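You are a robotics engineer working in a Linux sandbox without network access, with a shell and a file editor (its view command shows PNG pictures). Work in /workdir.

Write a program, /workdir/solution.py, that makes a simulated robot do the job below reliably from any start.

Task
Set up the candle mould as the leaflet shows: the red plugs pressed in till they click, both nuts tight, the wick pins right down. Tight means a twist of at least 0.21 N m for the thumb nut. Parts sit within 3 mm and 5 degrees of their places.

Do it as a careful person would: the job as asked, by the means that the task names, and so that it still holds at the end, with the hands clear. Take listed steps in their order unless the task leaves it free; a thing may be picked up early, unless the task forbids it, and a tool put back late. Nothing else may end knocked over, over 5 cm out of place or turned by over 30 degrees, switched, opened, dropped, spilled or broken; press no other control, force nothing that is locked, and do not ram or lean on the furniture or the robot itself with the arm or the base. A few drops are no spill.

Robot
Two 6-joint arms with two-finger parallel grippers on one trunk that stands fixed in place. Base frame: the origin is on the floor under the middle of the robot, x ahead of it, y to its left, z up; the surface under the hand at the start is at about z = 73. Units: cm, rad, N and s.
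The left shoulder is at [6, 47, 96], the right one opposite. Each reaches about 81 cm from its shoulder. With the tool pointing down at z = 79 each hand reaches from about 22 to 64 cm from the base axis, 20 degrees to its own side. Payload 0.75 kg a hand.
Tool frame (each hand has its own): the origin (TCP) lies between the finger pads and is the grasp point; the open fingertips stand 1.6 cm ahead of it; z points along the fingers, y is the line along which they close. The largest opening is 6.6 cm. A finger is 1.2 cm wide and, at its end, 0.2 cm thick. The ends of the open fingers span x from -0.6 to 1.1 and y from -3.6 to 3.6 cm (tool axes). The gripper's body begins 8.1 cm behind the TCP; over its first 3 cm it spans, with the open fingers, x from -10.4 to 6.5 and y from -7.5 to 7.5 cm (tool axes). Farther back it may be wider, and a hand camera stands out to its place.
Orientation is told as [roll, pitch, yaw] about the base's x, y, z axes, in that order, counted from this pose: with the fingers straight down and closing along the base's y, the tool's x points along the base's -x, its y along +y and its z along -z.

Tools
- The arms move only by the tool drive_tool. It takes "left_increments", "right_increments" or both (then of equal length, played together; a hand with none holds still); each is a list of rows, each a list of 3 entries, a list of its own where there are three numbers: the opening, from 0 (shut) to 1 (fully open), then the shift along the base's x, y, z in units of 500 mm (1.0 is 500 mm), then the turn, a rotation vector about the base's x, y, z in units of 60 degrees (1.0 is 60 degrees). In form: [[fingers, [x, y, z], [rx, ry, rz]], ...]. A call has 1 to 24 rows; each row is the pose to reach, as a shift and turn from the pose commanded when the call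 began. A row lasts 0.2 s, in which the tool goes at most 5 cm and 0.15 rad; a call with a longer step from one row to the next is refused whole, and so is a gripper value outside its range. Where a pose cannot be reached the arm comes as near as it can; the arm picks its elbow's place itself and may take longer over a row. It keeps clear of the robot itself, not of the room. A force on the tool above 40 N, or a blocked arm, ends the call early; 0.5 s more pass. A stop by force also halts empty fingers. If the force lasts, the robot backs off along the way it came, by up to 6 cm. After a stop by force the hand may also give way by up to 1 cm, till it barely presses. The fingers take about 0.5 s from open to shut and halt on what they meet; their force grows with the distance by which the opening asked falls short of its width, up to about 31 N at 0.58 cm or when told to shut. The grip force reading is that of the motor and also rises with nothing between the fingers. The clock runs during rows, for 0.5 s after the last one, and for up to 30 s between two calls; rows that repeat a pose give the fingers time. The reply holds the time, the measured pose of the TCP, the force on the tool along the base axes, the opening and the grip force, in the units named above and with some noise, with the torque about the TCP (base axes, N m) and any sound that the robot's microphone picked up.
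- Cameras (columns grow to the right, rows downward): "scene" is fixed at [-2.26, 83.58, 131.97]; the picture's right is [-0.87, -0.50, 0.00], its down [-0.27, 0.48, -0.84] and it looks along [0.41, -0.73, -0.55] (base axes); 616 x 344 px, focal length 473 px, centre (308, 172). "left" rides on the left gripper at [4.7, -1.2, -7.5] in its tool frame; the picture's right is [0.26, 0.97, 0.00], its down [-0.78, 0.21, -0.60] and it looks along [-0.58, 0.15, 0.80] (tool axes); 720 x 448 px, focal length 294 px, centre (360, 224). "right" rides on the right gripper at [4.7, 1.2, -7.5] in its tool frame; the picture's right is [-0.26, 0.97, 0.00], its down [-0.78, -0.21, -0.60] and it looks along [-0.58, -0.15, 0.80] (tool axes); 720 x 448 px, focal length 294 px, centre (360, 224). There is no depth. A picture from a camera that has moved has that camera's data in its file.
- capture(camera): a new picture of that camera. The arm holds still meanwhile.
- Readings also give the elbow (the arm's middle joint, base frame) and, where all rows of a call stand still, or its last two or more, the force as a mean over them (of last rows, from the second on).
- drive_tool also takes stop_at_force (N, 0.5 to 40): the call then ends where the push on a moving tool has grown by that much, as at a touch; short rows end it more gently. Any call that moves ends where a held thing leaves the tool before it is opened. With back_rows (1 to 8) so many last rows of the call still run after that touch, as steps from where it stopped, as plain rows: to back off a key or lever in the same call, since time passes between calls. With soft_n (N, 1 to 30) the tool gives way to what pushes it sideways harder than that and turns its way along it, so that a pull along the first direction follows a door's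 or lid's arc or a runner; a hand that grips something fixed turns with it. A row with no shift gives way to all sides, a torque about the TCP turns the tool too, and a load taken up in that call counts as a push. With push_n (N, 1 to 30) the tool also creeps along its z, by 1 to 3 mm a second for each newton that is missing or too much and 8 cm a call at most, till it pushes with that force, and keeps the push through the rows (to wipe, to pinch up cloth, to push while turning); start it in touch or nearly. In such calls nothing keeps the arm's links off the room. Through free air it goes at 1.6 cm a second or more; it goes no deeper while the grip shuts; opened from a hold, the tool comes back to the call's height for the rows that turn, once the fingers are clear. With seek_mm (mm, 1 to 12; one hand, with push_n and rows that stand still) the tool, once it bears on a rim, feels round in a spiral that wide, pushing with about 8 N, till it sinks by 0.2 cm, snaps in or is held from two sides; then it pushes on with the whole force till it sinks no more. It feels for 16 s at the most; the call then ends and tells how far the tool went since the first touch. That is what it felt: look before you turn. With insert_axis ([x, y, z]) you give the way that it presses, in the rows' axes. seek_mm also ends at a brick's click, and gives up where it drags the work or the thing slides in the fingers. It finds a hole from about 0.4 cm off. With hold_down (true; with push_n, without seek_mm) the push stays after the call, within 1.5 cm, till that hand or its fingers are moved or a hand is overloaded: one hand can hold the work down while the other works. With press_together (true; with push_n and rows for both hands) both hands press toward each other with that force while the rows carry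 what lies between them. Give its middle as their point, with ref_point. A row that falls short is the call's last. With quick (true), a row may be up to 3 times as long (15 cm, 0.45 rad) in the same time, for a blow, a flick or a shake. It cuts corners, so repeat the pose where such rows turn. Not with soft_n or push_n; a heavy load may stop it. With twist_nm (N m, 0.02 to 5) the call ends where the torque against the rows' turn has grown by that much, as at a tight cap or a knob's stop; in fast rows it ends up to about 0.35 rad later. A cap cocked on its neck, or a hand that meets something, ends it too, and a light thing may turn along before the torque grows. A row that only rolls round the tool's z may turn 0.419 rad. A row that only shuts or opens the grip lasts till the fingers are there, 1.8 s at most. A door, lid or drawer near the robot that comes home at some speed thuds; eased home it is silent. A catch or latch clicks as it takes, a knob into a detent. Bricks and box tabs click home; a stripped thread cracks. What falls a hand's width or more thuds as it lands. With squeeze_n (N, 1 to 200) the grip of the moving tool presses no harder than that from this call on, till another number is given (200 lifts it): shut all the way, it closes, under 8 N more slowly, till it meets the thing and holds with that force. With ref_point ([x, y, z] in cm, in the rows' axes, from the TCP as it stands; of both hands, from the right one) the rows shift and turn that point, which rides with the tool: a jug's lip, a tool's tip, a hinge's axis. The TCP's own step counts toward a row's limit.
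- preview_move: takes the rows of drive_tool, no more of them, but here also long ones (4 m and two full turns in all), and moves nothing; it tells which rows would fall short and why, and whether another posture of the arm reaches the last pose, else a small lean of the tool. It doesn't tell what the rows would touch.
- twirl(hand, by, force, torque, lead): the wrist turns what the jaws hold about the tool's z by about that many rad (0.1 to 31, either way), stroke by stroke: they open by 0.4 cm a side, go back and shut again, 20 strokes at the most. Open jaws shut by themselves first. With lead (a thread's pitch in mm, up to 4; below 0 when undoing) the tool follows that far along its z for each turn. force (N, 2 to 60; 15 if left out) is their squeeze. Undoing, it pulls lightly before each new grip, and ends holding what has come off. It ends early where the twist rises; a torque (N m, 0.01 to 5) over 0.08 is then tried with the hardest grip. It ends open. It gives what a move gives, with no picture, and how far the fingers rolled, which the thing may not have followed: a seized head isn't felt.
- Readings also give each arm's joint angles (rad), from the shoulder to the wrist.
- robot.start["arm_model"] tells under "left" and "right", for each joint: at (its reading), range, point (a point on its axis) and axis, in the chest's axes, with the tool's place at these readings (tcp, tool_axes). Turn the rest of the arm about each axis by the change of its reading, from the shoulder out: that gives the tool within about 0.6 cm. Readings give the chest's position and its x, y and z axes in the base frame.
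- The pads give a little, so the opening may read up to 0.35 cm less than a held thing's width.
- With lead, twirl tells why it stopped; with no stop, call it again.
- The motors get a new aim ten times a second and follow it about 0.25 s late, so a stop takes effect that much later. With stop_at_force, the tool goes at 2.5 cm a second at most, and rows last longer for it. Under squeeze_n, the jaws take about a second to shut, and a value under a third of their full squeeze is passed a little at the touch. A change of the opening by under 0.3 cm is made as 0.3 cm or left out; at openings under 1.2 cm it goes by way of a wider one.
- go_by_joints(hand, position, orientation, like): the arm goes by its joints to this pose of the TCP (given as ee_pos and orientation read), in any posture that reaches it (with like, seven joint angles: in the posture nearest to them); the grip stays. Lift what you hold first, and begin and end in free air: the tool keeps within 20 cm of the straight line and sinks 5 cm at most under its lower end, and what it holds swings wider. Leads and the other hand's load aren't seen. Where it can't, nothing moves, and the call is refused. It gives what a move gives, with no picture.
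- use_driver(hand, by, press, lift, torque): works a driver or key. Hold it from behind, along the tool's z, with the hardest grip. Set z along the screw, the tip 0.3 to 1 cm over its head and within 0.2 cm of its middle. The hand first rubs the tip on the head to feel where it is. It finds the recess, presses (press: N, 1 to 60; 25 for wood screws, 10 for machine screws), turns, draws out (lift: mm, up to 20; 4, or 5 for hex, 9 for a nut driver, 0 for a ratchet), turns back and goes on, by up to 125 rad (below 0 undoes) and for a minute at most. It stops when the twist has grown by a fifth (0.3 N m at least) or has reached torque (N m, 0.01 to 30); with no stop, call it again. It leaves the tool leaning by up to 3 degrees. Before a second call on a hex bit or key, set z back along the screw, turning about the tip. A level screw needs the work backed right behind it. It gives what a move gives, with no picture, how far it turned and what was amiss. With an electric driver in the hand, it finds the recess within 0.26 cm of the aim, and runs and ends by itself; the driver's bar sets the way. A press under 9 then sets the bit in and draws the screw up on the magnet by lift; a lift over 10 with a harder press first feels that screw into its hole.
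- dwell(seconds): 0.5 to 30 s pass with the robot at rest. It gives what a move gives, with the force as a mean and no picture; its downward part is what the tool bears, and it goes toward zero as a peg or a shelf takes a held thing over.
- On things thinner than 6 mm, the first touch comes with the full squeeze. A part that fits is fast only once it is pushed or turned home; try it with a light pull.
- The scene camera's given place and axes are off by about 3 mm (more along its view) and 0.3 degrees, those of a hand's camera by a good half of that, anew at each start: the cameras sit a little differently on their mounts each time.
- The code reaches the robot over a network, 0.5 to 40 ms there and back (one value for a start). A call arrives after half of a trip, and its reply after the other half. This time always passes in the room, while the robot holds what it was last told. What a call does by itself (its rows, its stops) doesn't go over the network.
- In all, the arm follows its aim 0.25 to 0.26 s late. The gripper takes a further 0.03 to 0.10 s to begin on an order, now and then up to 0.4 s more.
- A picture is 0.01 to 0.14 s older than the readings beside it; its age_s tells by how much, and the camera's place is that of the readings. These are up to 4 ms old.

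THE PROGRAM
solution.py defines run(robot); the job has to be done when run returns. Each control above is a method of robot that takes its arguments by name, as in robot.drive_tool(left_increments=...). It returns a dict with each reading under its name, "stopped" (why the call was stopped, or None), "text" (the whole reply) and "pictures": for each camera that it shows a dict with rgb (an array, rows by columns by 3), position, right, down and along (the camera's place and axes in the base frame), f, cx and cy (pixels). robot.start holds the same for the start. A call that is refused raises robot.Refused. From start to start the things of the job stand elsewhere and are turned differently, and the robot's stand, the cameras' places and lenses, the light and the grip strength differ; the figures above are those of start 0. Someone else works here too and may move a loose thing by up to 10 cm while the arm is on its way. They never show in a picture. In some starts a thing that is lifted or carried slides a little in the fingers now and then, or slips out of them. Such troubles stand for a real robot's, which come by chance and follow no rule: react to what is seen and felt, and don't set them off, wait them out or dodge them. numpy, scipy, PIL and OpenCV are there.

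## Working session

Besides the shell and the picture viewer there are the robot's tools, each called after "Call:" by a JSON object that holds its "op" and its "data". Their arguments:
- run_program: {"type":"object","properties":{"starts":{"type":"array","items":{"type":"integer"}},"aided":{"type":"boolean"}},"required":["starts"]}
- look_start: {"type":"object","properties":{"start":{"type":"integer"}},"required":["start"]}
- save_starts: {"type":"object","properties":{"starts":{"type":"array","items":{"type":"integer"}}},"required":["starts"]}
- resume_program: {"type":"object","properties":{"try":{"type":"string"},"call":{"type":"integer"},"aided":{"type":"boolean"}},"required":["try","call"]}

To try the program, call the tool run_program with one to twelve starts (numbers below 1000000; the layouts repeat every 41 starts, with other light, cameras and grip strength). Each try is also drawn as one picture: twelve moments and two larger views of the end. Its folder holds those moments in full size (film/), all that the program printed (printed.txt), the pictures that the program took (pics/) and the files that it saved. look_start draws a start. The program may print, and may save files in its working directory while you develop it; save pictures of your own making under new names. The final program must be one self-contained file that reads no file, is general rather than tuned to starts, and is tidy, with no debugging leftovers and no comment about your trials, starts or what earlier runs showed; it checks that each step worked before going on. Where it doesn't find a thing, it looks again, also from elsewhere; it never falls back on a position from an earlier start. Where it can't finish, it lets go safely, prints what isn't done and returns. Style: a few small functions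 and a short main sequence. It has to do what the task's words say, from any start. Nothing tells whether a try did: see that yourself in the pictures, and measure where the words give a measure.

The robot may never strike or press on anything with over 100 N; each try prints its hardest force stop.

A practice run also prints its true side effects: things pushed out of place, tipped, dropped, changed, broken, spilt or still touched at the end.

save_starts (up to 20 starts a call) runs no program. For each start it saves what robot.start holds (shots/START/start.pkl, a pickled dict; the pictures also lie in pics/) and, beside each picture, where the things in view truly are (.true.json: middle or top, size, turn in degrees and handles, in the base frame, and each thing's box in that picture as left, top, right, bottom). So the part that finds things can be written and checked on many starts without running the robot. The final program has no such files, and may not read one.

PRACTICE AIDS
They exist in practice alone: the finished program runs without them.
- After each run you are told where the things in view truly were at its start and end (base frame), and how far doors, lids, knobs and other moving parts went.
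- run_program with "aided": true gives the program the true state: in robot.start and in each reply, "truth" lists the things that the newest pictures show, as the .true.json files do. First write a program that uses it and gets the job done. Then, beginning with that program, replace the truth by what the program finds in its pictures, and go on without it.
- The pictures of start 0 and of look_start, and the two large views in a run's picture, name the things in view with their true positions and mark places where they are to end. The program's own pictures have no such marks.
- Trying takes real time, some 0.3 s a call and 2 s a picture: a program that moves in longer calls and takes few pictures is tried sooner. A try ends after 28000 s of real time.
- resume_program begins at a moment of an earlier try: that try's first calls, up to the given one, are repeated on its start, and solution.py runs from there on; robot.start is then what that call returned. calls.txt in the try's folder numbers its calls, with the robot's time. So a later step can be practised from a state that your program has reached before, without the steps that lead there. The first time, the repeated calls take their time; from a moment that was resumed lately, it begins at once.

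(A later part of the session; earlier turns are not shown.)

```bash
cd /workdir; ls; wc -l src/*.py dev/*.py; cat dev/mk.sh; cat src/a_geo.py
```

```text
dev
mont.py
pics
runs
shots
solution.py
src
start0
stats.py
v
   250 src/a_geo.py
   158 src/b_see.py
   294 src/c_arm.py
   273 src/d_bench.py
   191 src/e_plan.py
   176 src/f_job.py
    72 dev/ba.py
    22 dev/brute.py
    29 dev/brute2.py
   112 dev/cal.py
  1342 dev/core.py
    15 dev/draw.py
     8 dev/dry.py
    19 dev/ds.py
    16 dev/fake.py
    41 dev/fing.py
    16 dev/fr.py
    17 dev/fr2.py
    19 dev/fr3.py
    65 dev/harness.py
    12 dev/ih.py
    21 dev/jl.py
    23 dev/kerr.py
    28 dev/kerr2.py
    26 dev/kin.py
    10 dev/ko.py
    12 dev/leaf.py
     8 dev/lg.py
    30 dev/lib0.py
    35 dev/lib1.py
    14 dev/pl2.py
    56 dev/plan.py
    11 dev/sheet.py
    15 dev/sol_pipeline.py
    24 dev/t1.py
    10 dev/t10.py
     7 dev/t11.py
    17 dev/t12.py
     8 dev/t13.py
     8 dev/t14.py
    16 dev/t2.py
    17 dev/t3.py
     5 dev/t4.py
    16 dev/t5.py
    14 dev/t6.py
    20 dev/t7.py
    18 dev/t8.py
    26 dev/t9.py
  3642 total
#!/bin/bash
cd /workdir/src && cat [a-z]_*.py > ../dev/core.py
"""Sets up the candle mould: plugs, tubes, pan, bar, nuts and pins, in the leaflet's order.

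Lengths are in cm, angles in rad, and poses are 4 x 4 matrices. The work frame has its origin
on the table under the middle of the mould's base, y along the base and z up. Each arm
calibrates itself from what its camera sees of the base, and all parts are found and measured
by fitting their outlines to the pictures.
"""
from dataclasses import dataclass
from itertools import chain, takewhile

import cv2
import numpy as np
from numpy.linalg import inv, norm
from scipy.ndimage import gaussian_filter1d, maximum_filter
from scipy.spatial import ConvexHull
from scipy.spatial.transform import Rotation

DEG = np.pi / 180
UP = np.array([0.0, 0.0, 1.0])
TABLE_HEIGHT = 73.0
RANDOM = np.random.default_rng(0)


class Trouble(Exception):
    """A step could not be done."""


# ---------------------------------------------------------------- poses

def pose(shift=(0, 0, 0), turn=(0, 0, 0)):
    T = np.eye(4)
    T[:3, :3] = cv2.Rodrigues(np.array(turn, float))[0]
    T[:3, 3] = shift
    return T


def about(axis, angle):
    return pose(turn=np.eye(3)[axis] * angle)


def nudge(x):
    return pose(x[:3], x[3:])


def swing(T):
    """The rotation vector of a pose."""
    return Rotation.from_matrix(T[:3, :3]).as_rotvec()


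def offset(T):
    """The shift and the rotation vector of a pose: the inverse of nudge."""
    return np.r_[T[:3, 3], swing(T)]


def apply(T, points):
    return np.asarray(points) @ T[:3, :3].T + T[:3, 3]


def heading(T):
    return np.arctan2(T[1, 0], T[0, 0])


def bearing(T, point):
    """The heading from a pose's origin toward a point."""
    return np.arctan2(point[1] - T[1, 3], point[0] - T[0, 3])


def flat(x, y, z=0.0, yaw=0.0):
    return pose((x, y, z), UP * yaw)


def spread(*sigmas):
    return np.diag(np.square(np.concatenate([np.ravel(s) for s in sigmas])))


def carried(doubt, T):
    """A doubt about a pose, given in the axes of T, in the axes that T is given in."""
    R, lever = T[:3, :3], np.cross(np.eye(3), T[:3, 3])
    A = np.block([[R, lever @ R], [0 * R, R]])
    return A @ doubt @ A.T


DOWN = np.diag([-1.0, 1.0, -1.0, 1.0])


def pointing(yaw, tilt):
    """The tool's attitude with the fingers leaning from straight down toward the heading yaw."""
    return about(2, yaw) @ about(1, -tilt) @ DOWN


# ---------------------------------------------------------------- shapes

ANY, DARK, BRIGHT = (0, 0, 0), (0.6, 0.6, 0.5), (-0.6, -0.6, -0.5)
RED, GREEN = (-0.4, 0.9, 0.3), (0.9, 0.1, 0.3)


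def box(x, y, z):
    return np.array([(a, b, c) for a in x for b in y for c in z], float)


def drum(radius, z, y=0.0):
    a = np.arange(10) * np.pi / 5
    return np.array([(radius * np.cos(t), y + radius * np.sin(t), h) for t in a for h in z])


def faces(corners):
    """The planes that bound a convex solid, repeated to a fixed number."""
    planes = ConvexHull(corners).equations
    _, first = np.unique(planes.round(4), axis=0, return_index=True)
    return np.resize(planes[first], (16, 4))


def edge(points, along, outward, tone):
    """Rows of an outline: a point, its tangent, its outward direction and the tone inside."""
    return np.hstack(np.broadcast_arrays(points, along, outward, np.array(tone, float)))


def ring(radius, z, count, tone=ANY, y=0.0):
    a = (np.arange(count) + 0.5) * 2 * np.pi / count
    out = np.stack([np.cos(a), np.sin(a), 0 * a], 1)
    return edge(out * radius + (0, y, z), np.cross(UP, out), out, tone)


def line(a, b, count, outward, tone=ANY):
    a, b = np.array(a, float), np.array(b, float)
    steps = (np.arange(count)[:, None] + 0.5) / count
    return edge(a + steps * (b - a), (b - a) / norm(b - a), outward, tone)


def oblong(x, y, z, count, tone=ANY):
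    sides = [line((s * x, -y, z), (s * x, y, z), count, (s, 0, 0), tone) for s in (-1, 1)]
    ends = [line((-x, s * y, z), (x, s * y, z), 6, (0, s, 0), tone) for s in (-1, 1)]
    return np.vstack(sides + ends)


class Shape:
    """Convex solids, the sharp edges on them, and upright rods (y, radius, foot, top, tone)."""

    def __init__(self, solids, edges, rods=()):
        self.solids = solids
        self.faces = np.array([faces(s) for s in solids])
        self.edges = np.vstack(edges)
        self.rods = rods

    def outline(self, eye):
        rows = [self.edges]
        for y, radius, foot, top, tone in self.rods:
            toward = np.arctan2(eye[1] - y, eye[0])
            half = np.arccos(min(1.0, radius / np.hypot(eye[0], eye[1] - y)))
            for a in (toward - half, toward + half):
                out = np.array([np.cos(a), np.sin(a), 0])
                at = out * radius + (0, y, 0)
                rows.append(line(at + UP * foot, at + UP * top, 3 + int(top - foot), out, tone))
        return np.vstack(rows)

    def placed(self, T):
        return self.faces @ inv(T)


HOLES = (-7.5, -2.5, 2.5, 7.5)
POSTS = (-11.8, 11.8)
POST_TOP, BLOCK_TOP = 15.2, 5.5

BASE = Shape(
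    [box((-3.75, 3.75), (-13.5, 13.5), (0, 2))] + [drum(0.4, (2, POST_TOP), y) for y in POSTS],
    [oblong(3.75, 13.5, 2, 24)] + [ring(1.25, 2, 14, DARK, y) for y in HOLES],
    [(y, 0.4, 2.3, POST_TOP - 0.2, ANY) for y in POSTS])
PLUG = Shape(
    [drum(1.2, (0, 0.8)), drum(2, (0.8, 1.43)), drum(1.45, (1.43, 2.35))],
    [ring(2, 1.43, 32), ring(2, 0.8, 32), ring(1.27, 2.35, 20)])
TUBE = Shape([drum(1.75, (0, 8.5))], [ring(1.53, 8.5, 32, DARK), ring(1.75, 8.5, 32), ring(1.75, 0, 24)],
             [(0, 1.75, 0.3, 8.2, ANY)])
PAN = Shape(
    [box((-2.6, 2.6), (-13.5, 13.5), (0, 0.33))]
    + [box((s * 2.45, s * 2.6), (-13.5, 13.5), (0, 1.4)) for s in (-1, 1)]
    + [box((-2.6, 2.6), (y - 0.08, y + 0.08), (0, 1.4)) for y in (-13.42, -10.4, 10.4, 13.42)],
    [oblong(2.6, 13.5, 1.4, 24)] + [ring(1.35, 0.33, 14, ANY, y) for y in HOLES]
    + [ring(0.5, 0.33, 10, ANY, y) for y in POSTS])
BAR = Shape(
    [box((-1, 1), (-13.5, 13.5), (0, 1.2))],
    [oblong(1, 13.5, 1.2, 24, DARK), oblong(1, 13.5, 0, 24, DARK)] + [ring(0.27, 1.2, 6, ANY, y) for y in HOLES]
    + [ring(0.48, 1.2, 10, ANY, y) for y in POSTS])
NUT = Shape([drum(1.5, (0, 1.5))], [ring(1.5, 1.5, 32), ring(1.5, 0, 24), ring(0.38, 1.5, 12, DARK)],
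            [(0, 1.5, 0.2, 1.3, ANY)])
PIN = Shape([drum(0.2, (0, 11.13)), drum(0.7, (11.13, 13))], [ring(0.6, 12.9, 12, GREEN), ring(0.7, 11.13, 12, GREEN)],
            [(0, 0.7, 11.3, 12.7, GREEN), (0, 0.2, 0.2, 10.9, ANY)])
BLOCK = Shape([box((-1.68, 1.68), (-6.9, 6.9), (0, BLOCK_TOP))],
              [oblong(1.68, 6.9, BLOCK_TOP, 12), oblong(1.68, 6.9, 0, 12, DARK)])
STAND = faces(box((-30, 18.2), (-100, 100), (0, 83)))[None]     # the robot's own, in its base frame
BOARD = np.array([(0, -21, 0.64), (0, 21, 0.64), (14.9, 21, 26.6), (14.9, -21, 26.6)])
LEAFLET = Shape([np.vstack([BOARD, box((0, 19), (-21, 21), (0,))])],
                [line(a, b, 24, a + b - 2 * BOARD.mean(0)) for a, b in zip(BOARD, np.roll(BOARD, 1, 0))])

TIP = np.array([0.5, 0.0, 1.52])
FINGER = [np.vstack([box((-0.03, 1.02), (-0.06, 0.3), (1.52,)), box((-2.3, 1.8), (0.4, 2.4), (-4.5,))]),
          np.vstack([box((-2.3, 3.2), (0.4, 3.9), (-4.6, -6)), box((-2.7, 2.7), (0.4, 3.9), (-8.1,))])]
BODY = [box((-2.7, 3.0), (-7.5, 7.5), (-8.1, -11.5)), box((-3.5, 3.5), (-3.5, 3.5), (-11, -22)),
        box((-10.4, 0), (-2.3, 2.3), (-9.5, -14.5))]
FINGER_FACES = np.array([faces(corners) for corners in FINGER])
BODY_FACES = np.array([faces(corners) for corners in BODY])


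def finger_poses(width):
    return [np.diag([1, s, 1, 1]) @ pose((0, width / 2, 0)) for s in (-1, 1)]


def hand_faces(width):
    return np.vstack([BODY_FACES] + [FINGER_FACES @ inv(T) for T in finger_poses(width)])


def fingertips(width):
    """The outline of the fingertips as the hand's own camera sees it."""
    edges = []
    for s, T in zip((-1, 1), finger_poses(width)):
        far, near, back, outer, heel = apply(T, [(-0.02, -0.06, 1.51), (1, -0.06, 1.5), (-0.73, 0.13, -0.5),
                                                 (0.91, 0.31, 1.5), (1.3, 1.05, -0.35)])
        edges += [line(far, near, 8, (0, -s, 1), DARK), line(far, back, 8, (-1, -s, 0), DARK),
                  line(outer, heel, 8, (1, s, 1), DARK)]
    return Shape(BODY, edges)


def skin(solids, spacing):
    """Points all over the surfaces of these solids."""
    points = []
    for corners in solids:
        for a, b, c in corners[ConvexHull(corners).simplices]:
            n = int(max(norm(a - b), norm(b - c), norm(c - a)) / spacing * 1.5) + 1
            points += [a + (i * (b - a) + j * (c - a)) / n for i in range(n + 1) for j in range(n + 1 - i)]
    points = np.vstack([*solids, points])
    return points[np.unique(np.rint(points / spacing), axis=0, return_index=True)[1]]


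def distances(points, solids):
    """For each solid, how far the nearest of the points stays outside it."""
    centre = (points.min(0) + points.max(0)) / 2
    gaps = (solids @ np.r_[centre, 1]).max(1) - norm(points - centre, axis=1).max()
    near = solids[gaps < 3].astype(np.float32)
    gaps[gaps < 3] = (near[..., :3] @ points.T.astype(np.float32) + near[..., 3:]).max(1).min(1)
    return gaps


def hidden(points, eye, solids, margin):
    """Which points lie behind or within one of the solids, grown by the margin."""
    at = solids[..., :3] @ points.T + solids[..., 3:] - margin
    rate = solids[..., :3] @ (eye - points).T
    with np.errstate(divide="ignore", invalid="ignore"):
        crossing = -at / rate
    enter = np.where(rate < 0, crossing, 0).max(1)
    leave = np.where(rate >= 0, crossing, 1).min(1)
    return (np.maximum(enter, 0) < np.minimum(leave, 1)).any(0)
```

```bash
cd /workdir; cat src/b_see.py
```

```text
# ---------------------------------------------------------------- seeing

class View:
    """A picture, the pose of its camera, the solids of the hand that stand in its way, and the arm's joint angles."""

    def __init__(self, picture, camera, screens, joints=None):
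        self.rgb = picture["rgb"]
        self.image = cv2.GaussianBlur(self.rgb.astype(np.float32) / 255, (0, 0), 0.7)
        self.focal = picture["f"]
        self.centre = np.array([picture["cx"], picture["cy"]]) - 0.5
        self.camera = camera
        self.screens = screens
        self.joints = joints

    def project(self, points):
        local = apply(inv(self.camera), points)
        return local[..., :2] / np.maximum(local[..., 2:], 1e-3) * self.focal + self.centre

    def sample(self, pixels):
        return cv2.remap(self.image, pixels.astype(np.float32), None, cv2.INTER_LINEAR,
                         borderMode=cv2.BORDER_REPLICATE)

    def shows(self, points, solids=()):
        """Which points are within the picture and clear of the robot and of these solids."""
        pixels = self.project(points)
        seen = ((pixels > 4) & (pixels < np.array(self.rgb.shape[1::-1]) - 5)).all(1)
        screens = np.vstack([self.screens @ inv(self.camera), *solids])
        seen[seen] = ~hidden(points[seen], self.camera[:3, 3], screens, 0.1)
        return seen


def probe(view, shape, T, solids, reach):
    """For each visible point of an outline: how its image moves across the edge with the pose,
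    and how strong an edge the picture has at each half pixel within reach of it."""
    eye = apply(inv(T), view.camera[:3, 3])
    rows = shape.outline(eye)
    rows = rows[~hidden(rows[:, :3], eye, shape.faces, -0.03)]
    rows = rows[view.shows(apply(T, rows[:, :3]), solids)]
    steps = np.arange(-2 * reach - 1, 2 * reach + 2) / 2
    if not len(rows):
        return np.zeros((0, 6)), np.zeros((0, len(steps) - 2))
    points, along, outward, tone = np.split(rows, 4, axis=1)
    pixels = view.project(apply(T, points))
    moves = np.stack([view.project(apply(T, points + 1e-4 * e)) - pixels for e in np.eye(3)], 2) / 1e-4
    tangent = np.einsum("nij,nj->ni", moves, along)
    tangent /= norm(tangent, axis=1, keepdims=True) + 1e-9
    normal = tangent[:, ::-1] * (1, -1)
    slope = np.einsum("ni,nij->nj", normal, moves)
    sign = np.sign((slope * outward).sum(1, keepdims=True))
    normal, slope = normal * sign, slope * sign
    across = pixels[:, None] + normal[:, None] * steps[:, None]
    colours = sum(view.sample(across + s * tangent[:, None]) for s in (-1, 0, 1)) / 3
    change = colours[:, 2:] - colours[:, :-2]
    strength = np.where(tone.any(1, keepdims=True), np.einsum("nkc,nc->nk", change, tone), norm(change, axis=2))
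    return np.hstack([slope, np.cross(points, slope)]), np.maximum(strength, 0)


def probe_all(views, *rest):
    return [np.vstack(block) for block in zip(*(probe(view, *rest) for view in views))]


def nearest_edges(strength, reach):
    """The distance in pixels to the likeliest edge of each profile, and how far to trust it."""
    left, mid, right = strength[:, :-2], strength[:, 1:-1], strength[:, 2:]
    steps = (np.arange(mid.shape[1]) - mid.shape[1] // 2) / 2
    peaks = mid * ((mid >= right) & (mid > left))
    best = np.argmax(np.sqrt(peaks) * np.exp(-0.7 * (steps / reach) ** 2), 1)
    a, b, c, peak = (v[np.arange(len(best)), best] for v in (left, mid, right, peaks))
    return steps[best] + 0.25 * np.clip((a - c) / (a - 2 * b + c - 1e-9), -2, 2), np.minimum(peak / 0.035, 1) ** 2


def search(views, shape, T, doubt, solids):
    """Narrows a wide doubt about a pose by trying random poses against the pictures' edges."""
    x, scatter = np.zeros(6), doubt
    for _ in range(6):
        slopes, _ = probe_all(views, shape, T @ nudge(x), solids, 1)
        width = np.sqrt(((slopes @ scatter) * slopes).sum(1).mean()) if len(slopes) else 0
        if width < 1.2:
            break
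        reach = int(min(3 * width + 2, 60))
        slopes, strength = probe_all(views, shape, T @ nudge(x), solids, reach)
        strength = gaussian_filter1d(strength / (strength + 0.04), width / 3, axis=1)
        tries = RANDOM.multivariate_normal(np.zeros(6), scatter, 2500, check_valid="ignore")
        tries[0] = 0
        cells = np.clip(np.rint(2 * (tries @ slopes.T + reach)), 0, 4 * reach).astype(int)
        score = strength[np.arange(len(slopes)), cells].mean(1)
        score -= 0.002 * (((x + tries) @ inv(doubt)) * (x + tries)).sum(1)
        elite = tries[np.argsort(-score)[:40]]
        x = x + elite[0]
        scatter = 0.7 * (elite - elite[0]).T @ (elite - elite[0]) / len(elite)
    return x


@dataclass
class Fit:
    pose: np.ndarray
    match: float            # the share of the visible outline that lies on edges of the pictures
    count: int              # how many points of the outline are visible
    weight: np.ndarray      # what the pictures alone tell about the pose: normal matrix ...
    pull: np.ndarray        # ... and right-hand side


def fit(views, shape, T, doubt, solids=()):
    """The pose near T (doubt: its covariance, in its own axes) at which the outline fits the views."""
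    x = search(views, shape, T, doubt, solids)
    for reach in (4, 3, 2, 2):
        slopes, strength = probe_all(views, shape, T @ nudge(x), solids, reach)
        gaps, trust = nearest_edges(strength, reach)
        step = np.zeros(6)
        for _ in range(4):
            weights = trust / (1 + ((gaps - slopes @ step) / (0.3 * reach)) ** 2)
            weight, pull = slopes.T @ (slopes * weights[:, None]), slopes.T @ (weights * gaps)
            step = np.linalg.solve(weight + inv(doubt), pull - inv(doubt) @ x)
        x = x + step
    match = (np.sqrt(trust) * (abs(gaps - slopes @ step) < 1)).sum() / max(len(gaps), 1)
    return Fit(T @ nudge(x), match, len(gaps), weight, pull - weight @ step)


CELL = 0.15


def edge_map(views, corner, size, z):
    """The edges of the views laid onto the plane at height z, as doubled directions, and averaged."""
    x, y = np.meshgrid(*(corner[k] + CELL * np.arange(int(size[k] / CELL)) for k in (0, 1)), indexing="ij")
    points = np.stack([x, y, np.full_like(x, z)], -1)
    total, cover = np.zeros(x.shape + (2,), np.float32), np.full(x.shape, 0.5, np.float32)
    for view in views:
        rough = points[::6, ::6]
        seen = view.shows(rough.reshape(-1, 3)).reshape(rough.shape[:2]).astype(np.uint8)
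        if not seen.any():
            continue
        seen = cv2.resize(cv2.erode(seen, None), None, fx=6, fy=6, interpolation=cv2.INTER_NEAREST)
        seen = seen[:len(x), :x.shape[1]]
        image = view.sample(view.project(points))
        gx, gy = cv2.Sobel(image, -1, 0, 1), cv2.Sobel(image, -1, 1, 0)
        doubled = np.dstack([(gx * gx - gy * gy).sum(2), 2 * (gx * gy).sum(2)])
        total += doubled * (seen / (np.hypot(*doubled.transpose(2, 0, 1)) + 0.15))[..., None]
        cover += seen
    return total / cover[..., None]


def candidates(views, shape, z, corner, size, yaws, count, blur=1.0):
    """Scores and poses at which the shape's edges near height z best match the views, best first."""
    edges = cv2.GaussianBlur(edge_map(views, corner, size, z), (0, 0), blur)
    rows = shape.edges[abs(shape.edges[:, 2] - z) < 1.15]
    half = int(norm(rows[:, :2], axis=1).max() / CELL) + 2
    scores = []
    for yaw in yaws:
        cells = np.rint(apply(about(2, yaw), rows[:, :3])[:, :2] / CELL).astype(int) + half
        angle = 2 * (np.arctan2(rows[:, 7], rows[:, 6]) + yaw)
        stencil = np.zeros((2, 2 * half + 1, 2 * half + 1), np.float32)
        np.add.at(stencil, (slice(None), *cells.T), [np.cos(angle), np.sin(angle)])
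        scores.append(sum(cv2.filter2D(edges[..., k], -1, stencil[k], borderType=cv2.BORDER_CONSTANT) for k in (0, 1)))
    best, turn = np.max(scores, 0) / len(rows), np.argmax(scores, 0)
    peaks = sorted(zip(*np.nonzero((best == maximum_filter(best, 15)) & (best > 0.02))), key=lambda p: -best[p])
    return [(best[p], flat(*(corner + CELL * np.array(p)), 0, yaws[turn[p]])) for p in peaks[:count]]
```

```bash
cd /workdir; cat src/c_arm.py
```

```text
# ---------------------------------------------------------------- arms

UPPER_ARM = np.array([5.955, 0.0, 30.0])
FOREARM, HAND = 30.0, 19.98
LIMITS = np.array([(-3, 3), (-1.75, 1.2), (0.36, 3), (-3, 3), (0.18, 2.16), (-3, 3)])
RESERVE = np.array([0.1, 0.07, 0.2, 0.1, 0.08, 0.1])       # what a plan leaves of them


def links(q):
    """The poses of the elbow, the wrist and the tool, from the shoulder."""
    elbow = about(2, q[0]) @ about(1, q[1]) @ pose(UPPER_ARM, (0, q[2], 0))
    wrist = elbow @ pose(UP * FOREARM, UP * q[3]) @ about(1, q[4])
    return elbow, wrist, wrist @ pose(UP * HAND, UP * q[5])


def joints_for(tool):
    """The joint angles for a tool pose given from the shoulder; the elbow straightens if it is too far."""
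    wrist = tool[:3, 3] - HAND * tool[:3, 2]
    upper, kink = norm(UPPER_ARM), np.arctan2(UPPER_ARM[0], UPPER_ARM[2])
    bend = np.arccos(np.clip((wrist @ wrist - upper ** 2 - FOREARM ** 2) / (2 * upper * FOREARM), -1, 1))
    waist = np.arctan2(wrist[1], wrist[0])
    lean = np.arctan2(np.hypot(*wrist[:2]), wrist[2]) - np.arctan2(FOREARM * np.sin(bend), upper + FOREARM * np.cos(bend))
    M = (about(2, waist) @ about(1, lean + bend)).T @ tool
    return np.array([waist, lean - kink, bend + kink, np.arctan2(M[1, 2], M[0, 2]),
                     np.arccos(np.clip(M[2, 2], -1, 1)), np.arctan2(M[2, 1], -M[2, 0])])


FINGER_SKIN = np.vstack([skin(FINGER[:1], 0.55), skin(FINGER[1:], 0.9)])
BODY_SKIN = skin(BODY + [box((2, 6.5), (-2.1, 2.1), (-7.3, -9.5))], 1.3)
FOREARM_BOX = box((-3, 3), (-3, 3), (-3, FOREARM + 3))
FOREARM_FACES, FOREARM_SKIN = faces(FOREARM_BOX)[None], skin([FOREARM_BOX], 3)
FULL_WIDTH = 6.6
HAND_SKIN = np.vstack([BODY_SKIN[::3]] + [apply(T, FINGER_SKIN[::3]) for T in finger_poses(FULL_WIDTH)])
STIFFNESS = np.array([90, 210, 280, 50, 85, 35])    # N m / rad
SLACK = np.array([0.010, 0.0, 0.012, 0.008, 0.010, 0.008])     # a joint's move that surely breaks its friction


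def allowed(q, reserve=0):
    """Whether the joints are within their limits and the hand is clear of the robot's stand."""
    if (q < LIMITS[:, 0] + reserve * RESERVE).any() or (q > LIMITS[:, 1] - reserve * RESERVE).any():
        return False
    x, _, z = apply(links(q)[2], HAND_SKIN).T - 0.5 * reserve
    return not ((x < 12) & (z < -13)).any()


def jacobian(q, point):
    """How a point of the tool moves, and how the tool turns, with each joint."""
    here = links(q)[2] @ pose(point)
    moved = [links(q + 1e-5 * e)[2] @ pose(point) for e in np.eye(6)]
    return np.transpose([np.r_[(T - here)[:3, 3], swing(T @ inv(here))] for T in moved]) / 1e-5


def lag(q, way):
    """How far each joint stays behind its aim when it comes from this side: by weight and by friction."""
    lever = jacobian(q, (0, 0, -10))[2]
    weight = lever * (0, 0.5, 0.3, 1.1, 0.5, 0) + (0, 4.2, 0, 0, 0, 0)
    friction = np.array([4.5, 0.24 * abs(lever[1]), 7, 2, 2.5, 4])
    return (weight + friction * way) / 1000


def read_pose(reply, side):
    roll, pitch, yaw = reply[side + "_orientation"]
    return pose(reply[side + "_ee_pos"], UP * yaw) @ about(1, pitch) @ about(0, roll) @ DOWN


def camera_pose(picture):
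    u, _, vt = np.linalg.svd(np.transpose([picture["right"], picture["down"], picture["along"]]))
    T = pose(picture["position"])
    T[:3, :3] = u @ vt
    return T


class Geometry:
    """Where an arm's tool truly is, in the work frame, for the joint angles that it reads.

    The unknown errors are the joints' zeros, the pose of the shoulder and that of the tool."""
    PRIOR = spread([2.2 * DEG] * 6, [4, 4, 0.6], [0.3 * DEG, 0.3 * DEG, 5 * DEG], [0.3] * 3, [0.3 * DEG] * 3)
    JITTER = spread([0.03] * 3, [0.07 * DEG] * 3)

    def __init__(self, shoulder):
        self.shoulder = shoulder
        self.errors = np.zeros(18)
        self.doubt = self.PRIOR
        self.sightings = []

    def root(self):
        return self.shoulder @ nudge(self.errors[6:12])

    def tool(self, q, errors=None):
        e = self.errors if errors is None else errors
        return self.shoulder @ nudge(e[6:12]) @ links(q + e[:6])[2] @ nudge(e[12:])

    def joints(self, tool, reserve=0):
        """The readings that put the tool there, or None where the arm doesn't reach."""
        q = joints_for(inv(self.root()) @ tool @ inv(nudge(self.errors[12:]))) - self.errors[:6]
        return q if allowed(q, reserve) else None

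    def sensitivity(self, q):
        """How the errors move the tool, as shifts and turns about the work frame's origin."""
        back = inv(self.tool(q))
        return np.transpose([offset(self.tool(q, self.errors + 1e-3 * e) @ back) / 1e-3 for e in np.eye(18)])

    def learn(self, q, seen, found):
        """Takes in a fit of the base, by which the tool stood at the pose seen for these readings."""
        damp = inv(np.eye(6) + found.weight @ self.JITTER)
        self.sightings.append((q, seen, self.sensitivity(q), damp @ found.weight, damp @ found.pull))
        self.solve()

    def solve(self):
        for _ in range(3):
            normal, rest = inv(self.PRIOR), -inv(self.PRIOR) @ self.errors
            for q, seen, slopes, weight, pull in self.sightings:
                miss = offset(self.tool(q) @ inv(seen))
                trust = 1 / (1 + miss @ weight @ miss / 40)
                normal = normal + trust * slopes.T @ weight @ slopes
                rest = rest - trust * slopes.T @ (weight @ miss + pull)
            self.doubt = inv(normal)
            self.errors = self.errors + self.doubt @ rest


class Stopped(Trouble):
    """The robot ended a move early."""


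class Arm:
    """One arm with its camera. Its joints are soft and stick, so each is aimed past where it is to go."""

    def __init__(self, robot, side):
        start = robot.start
        self.robot, self.side = robot, side
        self.mount = pose(np.round(np.add(start["chest position"], start["arm_model"][side]["point"][1]), 1))
        self.sign = np.sign(self.mount[1, 3])
        self.rest = joints_for(pose((23, -4 * self.sign, 8)) @ pointing(-0.2 * self.sign, 0))
        self.geometry = Geometry(pose(-UP * TABLE_HEIGHT) @ self.mount)
        self.lens = inv(read_pose(start, side)) @ camera_pose(start["pictures"][side])
        self.way = np.zeros(6)          # the side from which each joint came last
        self.trim = np.zeros(6)         # what its aim needs here beyond the usual lag
        self.opening = FULL_WIDTH
        self.held, self.hold, self.grip = None, None, None
        self.heard = ""
        self.read(start)
        self.goal, self.aim = self.q, self.q + lag(self.q, 0)

    def read(self, reply):
        self.reply = reply
        self.q = joints_for(inv(self.mount) @ read_pose(reply, self.side))
        self.width = reply[self.side + "_grip_width"]

    def tool(self):
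        return self.geometry.tool(self.q)

    def restart(self):
        """Gives the arm an absolute aim where it stands, so that all later shifts count from a known pose."""
        T = self.mount @ links(self.q + lag(self.q, 0))[2]
        M = T @ DOWN
        angles = np.round([np.arctan2(M[2, 1], M[2, 2]), -np.arcsin(M[2, 0]), heading(M)], 3).tolist()
        told = {self.side + "_ee_pos": T[:3, 3].round(2).tolist(), self.side + "_orientation": angles}
        try:
            self.read(self.robot.go_by_joints(hand=self.side, position=told[self.side + "_ee_pos"], orientation=angles,
                                              like=self.reply[self.side + "_joint angles"]))
            self.goal, self.aim = self.q, joints_for(inv(self.mount) @ read_pose(told, self.side))
        except self.robot.Refused:
            self.goal = self.aim = self.q

    def send(self, aims, **options):
        """Plays these joint aims, one a row."""
        rows = [self.aim]
        for aim in aims:
            step = offset(inv(links(rows[-1])[2]) @ links(aim)[2])
            count = int(max(norm(step[:3]) / 4.5, norm(step[3:]) / 0.14)) + 1
            rows += list(np.linspace(rows[-1], aim, count + 1)[1:])
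        for first in range(1, len(rows), 22):
            start, increments = links(self.aim)[2], []
            for self.aim in rows[first:first + 22]:
                T = links(self.aim)[2]
                increments.append([self.opening / FULL_WIDTH, ((T - start)[:3, 3] / 50).tolist(),
                                   (swing(T @ inv(start)) / (60 * DEG)).tolist()])
            self.read(self.robot.drive_tool(**{self.side + "_increments": increments}, **options))
            self.heard += self.reply["text"].partition("heard:")[2].split("\n")[0]
            if self.reply["stopped"] or "out of reach" in self.reply["text"]:
                print("    STOP", [l for l in self.reply["text"].split("\n") if not l.startswith(("left_", "right_", "time", "chest"))])  #D
                why = self.reply["stopped"] or f"out of the {self.side} arm's reach"
                self.restart()
                raise Stopped(why)

    def follow(self, path, pace=3.5, **options):
        """Goes through these joint angles at up to pace cm a row, easing in and out."""
        path = np.array([self.goal, *path])
        steps = np.diff(path, axis=0)
        marks = np.r_[0, np.cumsum(np.maximum(norm(steps[:, :3], axis=1) * 45, norm(steps[:, 3:], axis=1) * 28) + 1e-6)]
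        count = int(marks[-1] / pace) + 2
        speeds = np.minimum(np.minimum(np.arange(count) + 1, count - np.arange(count) - 0.3), 2)
        aims = []
        for mark in marks[-1] * np.cumsum(speeds) / speeds.sum():
            leg = steps[min(np.searchsorted(marks, mark), len(steps)) - 1]
            self.way = np.where(abs(leg) > 0.001, np.sign(leg), self.way * 0.5)
            self.goal = np.array([np.interp(mark, marks, joint) for joint in path.T])
            aims.append(self.goal + lag(self.goal, self.way) + self.trim)
        self.send(aims + aims[-1:], **options)

    def glide(self, *poses, pace=1.5, **options):
        """Takes the tool along straight lines through these poses."""
        legs = [self.line(a, b) for a, b in zip([self.geometry.tool(self.goal), *poses], poses)]
        if None in legs:
            raise Trouble(f"out of the {self.side} arm's reach")
        self.follow(sum(legs, []), pace, **options)

    def settle(self, T, points, tolerance):
        """Comes down onto a pose, and again with a better aim, till these points of the tool are in place."""
        self.glide(pose(UP * 0.7) @ T)
        above, goal = self.goal, self.geometry.joints(T)
        if goal is None:
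            raise Trouble(f"out of the {self.side} arm's reach")
        run_up = goal + np.where(above < goal, -1, 1) * np.maximum(abs(above - goal), SLACK)
        log = []  #D
        for attempt in range(1, 7):
            self.follow([run_up, goal], 0.3)
            miss = norm((apply(self.tool(), points) - apply(T, points)) * (1, 1, 0.5), axis=1).max()
            log.append(round(float(miss) * 10, 1))  #D
            if miss < tolerance * (0.9 + 0.1 * attempt) or attempt == 6:
                break
            self.trim += (self.goal - self.q) / (attempt + 0.4)
        print("       settle", log)  #D

    def press(self, point, force):
        """Stays where it was sent, but bears down at a point of the tool with this force."""
        load = -force * jacobian(self.goal, point)[2] / 100 / STIFFNESS
        aim = self.goal + lag(self.goal, self.way) + self.trim + load
        self.send(list(np.linspace(self.aim, aim, 3 + int(force / 5))[1:]) + [aim])

    def open(self, width):
        self.opening = min(width, FULL_WIDTH)
        self.send([self.aim])

    def close(self, force):
        self.opening = 0
        self.send([self.aim], squeeze_n=force)

    def look(self):
        picture = self.robot.capture(camera=self.side)["pictures"][self.side]
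        return View(picture, self.tool() @ self.lens, hand_faces(self.width) @ self.lens, self.q)

    def solids(self):
        """The hand and the forearm where they stand."""
        forearm = self.geometry.root() @ links(self.q + self.geometry.errors[:6])[0]
        return np.vstack([hand_faces(self.width) @ inv(self.tool()), FOREARM_FACES @ inv(forearm)])

    def gaps(self, q, solids, width=None, load=True):
        """How far the arm at these angles, with what it holds, stays from each solid."""
        tool = self.geometry.tool(q)
        forearm = self.geometry.root() @ links(q + self.geometry.errors[:6])[0]
        fingers = np.vstack([apply(tool @ T, FINGER_SKIN) for T in finger_poses(self.width if width is None else width)])
        gaps = [distances(fingers, solids), distances(apply(tool, BODY_SKIN), solids) - 0.3,
                distances(apply(forearm, FOREARM_SKIN), solids) - 2]
        if self.held and load:
            gaps.append(distances(apply(tool @ self.grip, self.held.kind.skin), solids))
        return np.min(gaps, 0)

    def line(self, start, end):
        """Joint angles that take the tool straight from one pose to another, or None."""
        move = offset(inv(start) @ end)
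        count = int(max(norm(move[:3]) / 1.5, norm(move[3:]) / 0.08)) + 1
        path = [self.geometry.joints(start @ nudge(move * k / count)) for k in range(1, count + 1)]
        return None if any(q is None for q in path) else path

    def raised(self, T, height):
        """The tool's pose lifted to this height, and drawn toward the shoulder as far as that needs."""
        back = (self.geometry.root() - T)[:3, 3] * (1, 1, 0)
        for share in np.arange(0, 0.4, 0.03):
            via = pose(UP * max(0, height - T[2, 3]) + back * share) @ T
            if self.geometry.joints(via, 0.7) is not None:
                return via
        return T

    def route(self, goal, solids, lowest):
        """The lowest way to these joint angles that keeps well clear: up, across and down. Or None."""
        ends = self.tool(), self.geometry.tool(goal)
        floors = [min(self.gaps(q, solids).min() - 0.25, 0.8) for q in (self.q, goal)]
        best, best_gap = None, 0.3
        for height in np.arange(lowest, 40, 4):
            legs = [self.line(T, self.raised(T, height)) if height > T[2, 3] else [q]
                    for T, q in zip(ends, (self.q, goal))]
            if None in legs:
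                continue
            a, b = legs[0][-1], legs[1][-1]
            across = np.linspace(a, b, int(norm(b - a) / 0.04) + 2)
            gap = min(self.gaps(q, solids).min() if allowed(q) else 0 for q in across)
            if gap > best_gap and all(self.gaps(q, solids).min() > floor for leg, floor in zip(legs, floors) for q in leg):
                best, best_gap = legs[0] + legs[1][::-1] + [goal], gap
                if gap > 1.6:
                    break
        return best
```

```bash
cd /workdir; cat src/d_bench.py
```

```text
# ---------------------------------------------------------------- the bench

@dataclass(frozen=True)
class Grip:
    """Where the fingertips go on a part, their heading on it, how far they open, and how awkward that is."""
    point: tuple
    span: float
    yaw: float = 0.0
    cost: float = 0.0


def across(shifts, span, z=0.25):
    """Grips across a long part, so far off its middle."""
    return [Grip((0, -shift, z), span, np.pi / 2, 0.015 * shift ** 2) for shift in shifts]


@dataclass(eq=False)
class Kind:
    """A kind of part: how it looks, how it is held, and where it goes. Heights are of its foot."""
    name: str
    shape: Shape
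    level: float            # the height of its clearest edges
    tint: object            # a test of its colour, and
    patch: tuple            # the point of it that is tested
    width: float            # between the fingers
    squeeze: float          # how hard they hold it
    grips: list
    tight_grips: list       # for where it is hard to get at
    spots: tuple            # its places along the mould
    mouth: float            # where it first meets its place
    seat: float             # where it ends
    push: float             # the force that seats it
    care: float             # how near it has to be aimed
    lean: float = 45        # how far, in degrees, the fingers may lean on it
    long: bool = False

    def __post_init__(self):
        self.skin = skin(self.shape.solids, 0.7)


PLUGS = Kind("plug", PLUG, level=1.43, tint=lambda r, g, b: g < 0.62 * r, patch=(0, 0.9, 2.1),
             width=2.9, squeeze=14, grips=[Grip((0, 0, 1.5), 3.6)], tight_grips=[Grip((0, 0, 1.5), 3.5)],
             spots=HOLES, mouth=2.0, seat=1.2, push=22, care=0.1)
TUBES = Kind("tube", TUBE, level=8.5, tint=lambda r, g, b: r < 0.7, patch=(0, 0, 8.5),
             width=3.5, squeeze=30, grips=[Grip((0, 0, 6.2), 4.4)], tight_grips=[Grip((0, 0, 7.2), 4.2)],
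             spots=HOLES, mouth=3.6, seat=2.63, push=5, care=0.11, lean=75)
PANS = Kind("pan", PAN, level=1.4, tint=lambda r, g, b: b > 0.65 * r, patch=(0, 0, 0.33),
            width=5.2, squeeze=30, grips=across((0, 2.5, 5), 6.2) + [Grip((0, y, 0.55), 4.2, 0, 1.5) for y in (-11.9, 11.9)],
            tight_grips=across((-11, -8, -5, 0, 5, 8, 11), 5.9, 0.5),
            spots=(0,), mouth=POST_TOP, seat=11.13, push=3, care=0.09, long=True)
BARS = Kind("bar", BAR, level=1.2, tint=lambda r, g, b: g < 0.7, patch=(0, 0, 1.2),
            width=2.0, squeeze=30, grips=across((0, 2.5, 5, 8, 11), 3.0),
            tight_grips=across((-12.5, -10, -7, -3.5, 0, 3.5, 7, 10, 12.5), 2.6, 0.4),
            spots=(0,), mouth=POST_TOP, seat=12.53, push=3, care=0.07, long=True)
NUTS = Kind("nut", NUT, level=1.5, tint=lambda r, g, b: g > 0.62 * r, patch=(0, 0.9, 1.5),
            width=2.9, squeeze=20, grips=[Grip((0, 0, 0.3), 4.0)], tight_grips=[Grip((x, 0, 0.65), 3.6) for x in (-0.35, 0.35)],
            spots=POSTS, mouth=POST_TOP, seat=14.43, push=4, care=0.09)
PINS = Kind("pin", PIN, level=13.3, tint=lambda r, g, b: g > 1.15 * r, patch=(0, 0, 12.7),
            width=1.4, squeeze=30, grips=[Grip((0, 0, 11.5), 2.4)], tight_grips=[Grip((0, 0, 11.8), 2.1)],
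            spots=HOLES, mouth=13.73, seat=2.6, push=5, care=0.07, lean=75)
KINDS = PLUGS, TUBES, PANS, BARS, NUTS, PINS


@dataclass(eq=False)
class Part:
    kind: Kind
    pose: np.ndarray
    home: bool = False          # seated in its place
    waiting: bool = False       # set down on its way there


def on_mould(T):
    return T[2, 3] > 0.9


def standing(kind, shift):
    """The doubt about the pose of a part that stands upright at a known height."""
    return spread([shift, shift, 0.05], [0.7 * DEG if kind is PINS else 0.1 * DEG] * 2, shift / 8 if kind.long else 0.01)


def looks_like(kind, T, views, solids):
    patch = apply(T, [kind.patch])
    colours = [v.sample(v.project(patch)[None])[0, 0] for v in views if v.shows(patch, solids)[0]]
    return not colours or kind.tint(*np.median(colours, 0))


AREA = np.array([-32.0, -58.0]), (62, 106)
TABLE = faces(box((-80, 80), (-120, 120), (-5, 0)))[None]
UNEXPLORED = np.array([faces(box((-80, 80), (-120, 120), (0, 15.5))),
                       faces(np.vstack([box((10, 50), (-120, 120), (0,)), box((23, 50), (-120, 120), (28,))]))])
GAZE = np.array([-0.25, 0.0, 0.97])
# Where the left camera looks first: x, y on the table, and the hand's heading and tilt in degrees.
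SURVEY = np.array([(0, 2, -40, 15), (0, 4, -75, 25), (0, 10, -100, 0), (7, 6, -55, 5), (-2, 0, -15, 20), (-15, 2, -15, -10),
                   (-15, 24, -15, -10), (-2, 26, -95, -5), (-2, 24, -15, 5), (12, 24, -15, 15), (-6, 38, -15, 0)])


def mirror(arm):
    return 1, arm.sign, arm.sign, 1


class Bench:
    """The two arms and all that they know of the things on the table."""

    def __init__(self, robot):
        self.robot = robot
        self.arms = [Arm(robot, "left"), Arm(robot, "right")]
        self.fixtures = UNEXPLORED
        self.parts = []
        self.failed = []            # holds that have failed since the last good carry

    def other(self, arm):
        return self.arms[arm is self.arms[0]]

    def solids(self, *skip):
        loose = [p.kind.shape.placed(p.pose) for p in self.parts if p not in skip and not any(p is a.held for a in self.arms)]
        return np.vstack([self.fixtures, *loose])

    def obstacles(self, arm, *skip):
        return np.vstack([TABLE, self.solids(*skip), self.other(arm).solids() - (0, 0, 0, 2.5)])

    def travel(self, arm, goal):
        path = None if goal is None else arm.route(goal, self.obstacles(arm), 4 if arm.held else 13)
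        if path is None:
            raise Trouble(f"the {arm.side} arm has no clear way")
        arm.trim[:] = 0
        arm.follow(path)

    def park(self, arm):
        if abs(arm.q - arm.rest).max() > 0.05:
            self.travel(arm, arm.rest)

    def viewpoints(self, arm, target, yaw, tilt, distance):
        """Free joint angles from which the camera sees a point, the nearest to the wished ones first."""
        solids = self.obstacles(arm)
        changes = [(y, t, d) for y in (0, -15, 15, -30, 30) for t in (0, -10, 10, 20, 30, 40) for d in (0, -4, 4, 9, 15)]
        for y, t, d in sorted(changes, key=lambda c: norm(np.divide(c, (15, 10, 5)))):
            T = pointing(yaw + y * DEG, tilt + t * DEG)
            T[:3, 3] = target - apply(T, arm.lens[:3, 3] + (distance + d) * GAZE)
            q = arm.geometry.joints(T, 1)
            if q is not None and arm.gaps(q, solids).min() > 1.8:
                yield q

    def look(self, arm):
        """A new view, its camera set right by the base where that shows."""
        view, geometry = arm.look(), arm.geometry
        slopes = geometry.sensitivity(arm.q)
        others = [self.other(arm).solids()] + [p.kind.shape.placed(p.pose) for p in self.parts]
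        found = fit([view], BASE, np.eye(4), 2 * (slopes @ geometry.doubt @ slopes.T + geometry.JITTER), others)
        if found.match > 0.6 and found.count > 25:
            view.camera = inv(found.pose) @ view.camera
            geometry.learn(arm.q, view.camera @ inv(arm.lens), found)
        view.found = found
        return view

    def tour(self, arm, stops):
        """Views of these stops, as far as the arm gets there."""
        views = []
        for x, y, yaw, tilt in stops:
            q = next(self.viewpoints(arm, np.array([x, y, 0]), yaw * DEG, tilt * DEG, 35), None)
            if q is not None and arm.route(q, self.obstacles(arm), 13):
                self.travel(arm, q)
                arm.opening = FULL_WIDTH
                if arm.width < FULL_WIDTH - 0.5:
                    arm.open(FULL_WIDTH)
                views.append(self.look(arm))
        return views

    def find_base(self, arm):
        """Looks for the base and makes it the origin of this arm's work frame."""
        side, views = arm.sign, []
        for x, y, tilt in ((31, 8, 27), (27, 10, 12), (36, 12, 33), (31, 18, 22), (30, 2, 22)):
            arm.follow([joints_for(inv(arm.mount) @ pose((x, y * side, TABLE_HEIGHT + 27)) @ pointing(-0.26 * side, tilt * DEG))])
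            view = arm.look()
            views.append(View(dict(rgb=view.rgb, f=view.focal, cx=view.centre[0] + 0.5, cy=view.centre[1] + 0.5), arm.lens, TABLE[:0]))
            tips = fit(views, fingertips(arm.width), np.eye(4), spread([0.2, 0.2, 0.25], [0.05 * DEG] * 3))
            arm.lens = inv(tips.pose) @ arm.lens
            view.camera, view.screens = arm.tool() @ arm.lens, hand_faces(arm.width) @ arm.lens
            corner = arm.geometry.shoulder[:2, 3] - arm.mount[:2, 3] + (22, -35)
            wide = spread([1.5, 1.5, 2], [3 * DEG] * 3)
            starts = candidates([view], BASE, 2, corner, (50, 70), np.arange(-18, 19, 3) * DEG, 12, 2.5)
            fits = [fit([view], BASE, T, wide) for _, T in starts]
            best = max(fits, key=lambda f: f.match * f.count / (f.count + 30))
            fits += [fit([view], BASE, best.pose @ pose((0, y, 0)), wide / 4) for y in (-5, 0, 5)]
            best = max(fits, key=lambda f: f.match * f.count / (f.count + 30))
            print(arm.side, "tips", offset(tips.pose)[:3].round(2), round(tips.match, 2), "base", offset(best.pose).round(2), round(best.match, 2), best.count)  #D
            if best.match > 0.83 and best.count > 100:
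                view.camera = inv(best.pose) @ view.camera
                for each in self.arms:
                    if not each.geometry.sightings:
                        each.geometry.shoulder = inv(flat(*best.pose[:2, 3], 0, heading(best.pose))) @ each.geometry.shoulder
                arm.geometry.learn(arm.q, view.camera @ inv(arm.lens), best)
                return view
        raise Trouble("the mould's base was not found")

    def survey(self):
        """Calibrates both arms and returns their views of the whole table."""
        for arm in self.arms:
            arm.restart()
            arm.follow([arm.rest])
        views = []
        for arm in self.arms:
            taken = [self.find_base(arm)] + self.tour(arm, SURVEY * mirror(arm))
            self.park(arm)
            for view in taken:
                view.camera = arm.geometry.tool(view.joints) @ arm.lens
            views += taken
        return views

    def find_fixtures(self, views):
        """Finds the leaflet and the pins' block; the space behind the mould stays barred if the leaflet isn't found."""
        wide = spread([1.5, 2.5, 0.1], [0.2 * DEG, 0.5 * DEG, 2 * DEG])
        leaflet = max((fit(views[::2], LEAFLET, flat(12, y), wide) for y in range(-16, 17, 4)), key=lambda f: f.match)
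        blocks = [fit(views, BLOCK, T, standing(BARS, 0.3), [BASE.faces])
                  for _, T in candidates(views, BLOCK, BLOCK_TOP, *AREA, np.arange(0, 180, 5) * DEG, 6)]
        block = max(blocks, key=lambda f: f.match)
        print("leaflet", offset(leaflet.pose).round(2), round(leaflet.match, 2), "block", offset(block.pose).round(2), round(block.match, 2))  #D
        robot = np.mean([arm.geometry.root() @ inv(arm.mount) for arm in self.arms], 0)
        self.fixtures = np.vstack([BASE.faces, STAND @ inv(robot), BLOCK.placed(block.pose),
                                   LEAFLET.placed(leaflet.pose) if leaflet.match > 0.7 else UNEXPLORED[1:]])

    def detect(self, kind, views, count):
        """Up to so many parts of this kind that stand on the table and aren't known yet, the surest first."""
        yaws = np.arange(0, 180, 2) * DEG if kind.long else [0]
        solids, found = [self.solids()], []
        for _, T in candidates(views, kind.shape, kind.level, *AREA, yaws, 30 if kind is PINS else count + 8):
            T = pose(UP * 0.5 * (kind is PINS)) @ T
            if looks_like(kind, T, views, solids):
                found.append(fit(views, kind.shape, T, standing(kind, 0.2), solids))
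        parts = []
        for f in sorted(found, key=lambda f: -f.match * f.count / (f.count + 20)):
            taken = [p.pose for p in self.parts + parts if p.kind is kind]
            if f.match > 0.5 and len(parts) < count and all(norm((T - f.pose)[:2, 3]) > kind.width for T in taken):
                parts.append(Part(kind, f.pose))
                print("  found", kind.name, f.pose[:2, 3].round(2), round(f.match, 2), f.count)  #D
        return parts

    def explore(self):
        views = self.survey()
        self.find_fixtures(views)
        for kind in KINDS:
            self.parts += self.detect(kind, views, len(kind.spots))
        places = [p.pose[:2, 3] for p in self.parts]
        self.work_area = np.min(places, 0), np.max(places, 0)

    def missing(self, kind):
        return len(kind.spots) - sum(p.kind is kind for p in self.parts)

    def review(self, views):
        """Forgets the loose parts that are gone from their places, and takes in those that are missing."""
        for part in [p for p in self.parts if not on_mould(p.pose)]:
            found = fit(views, part.kind.shape, part.pose, standing(part.kind, 0.1), [self.solids(part)])
            if found.count > 60 and found.match < 0.35:
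                print("  gone", part.kind.name, part.pose[:2, 3].round(1), round(found.match, 2), found.count)  #D
                self.parts.remove(part)
        for kind in filter(self.missing, KINDS):
            self.parts += self.detect(kind, views, self.missing(kind))
        return not any(map(self.missing, KINDS))

    def search(self, near):
        """Looks for missing parts from several sides, first around a point and then all over the table."""
        views = []
        for arm in sorted(self.arms, key=lambda a: norm(a.geometry.root()[:2, 3] - near[:2])):
            outward = bearing(arm.geometry.root(), near)
            self.park(self.other(arm))
            views += self.tour(arm, [(*near[:2], outward / DEG + turn, 0) for turn in (-50, 0, 50)])
            if self.review(views):
                return
        for arm in self.arms:
            self.park(self.other(arm))
            views += self.tour(arm, SURVEY * mirror(arm))
        self.review(views)
```

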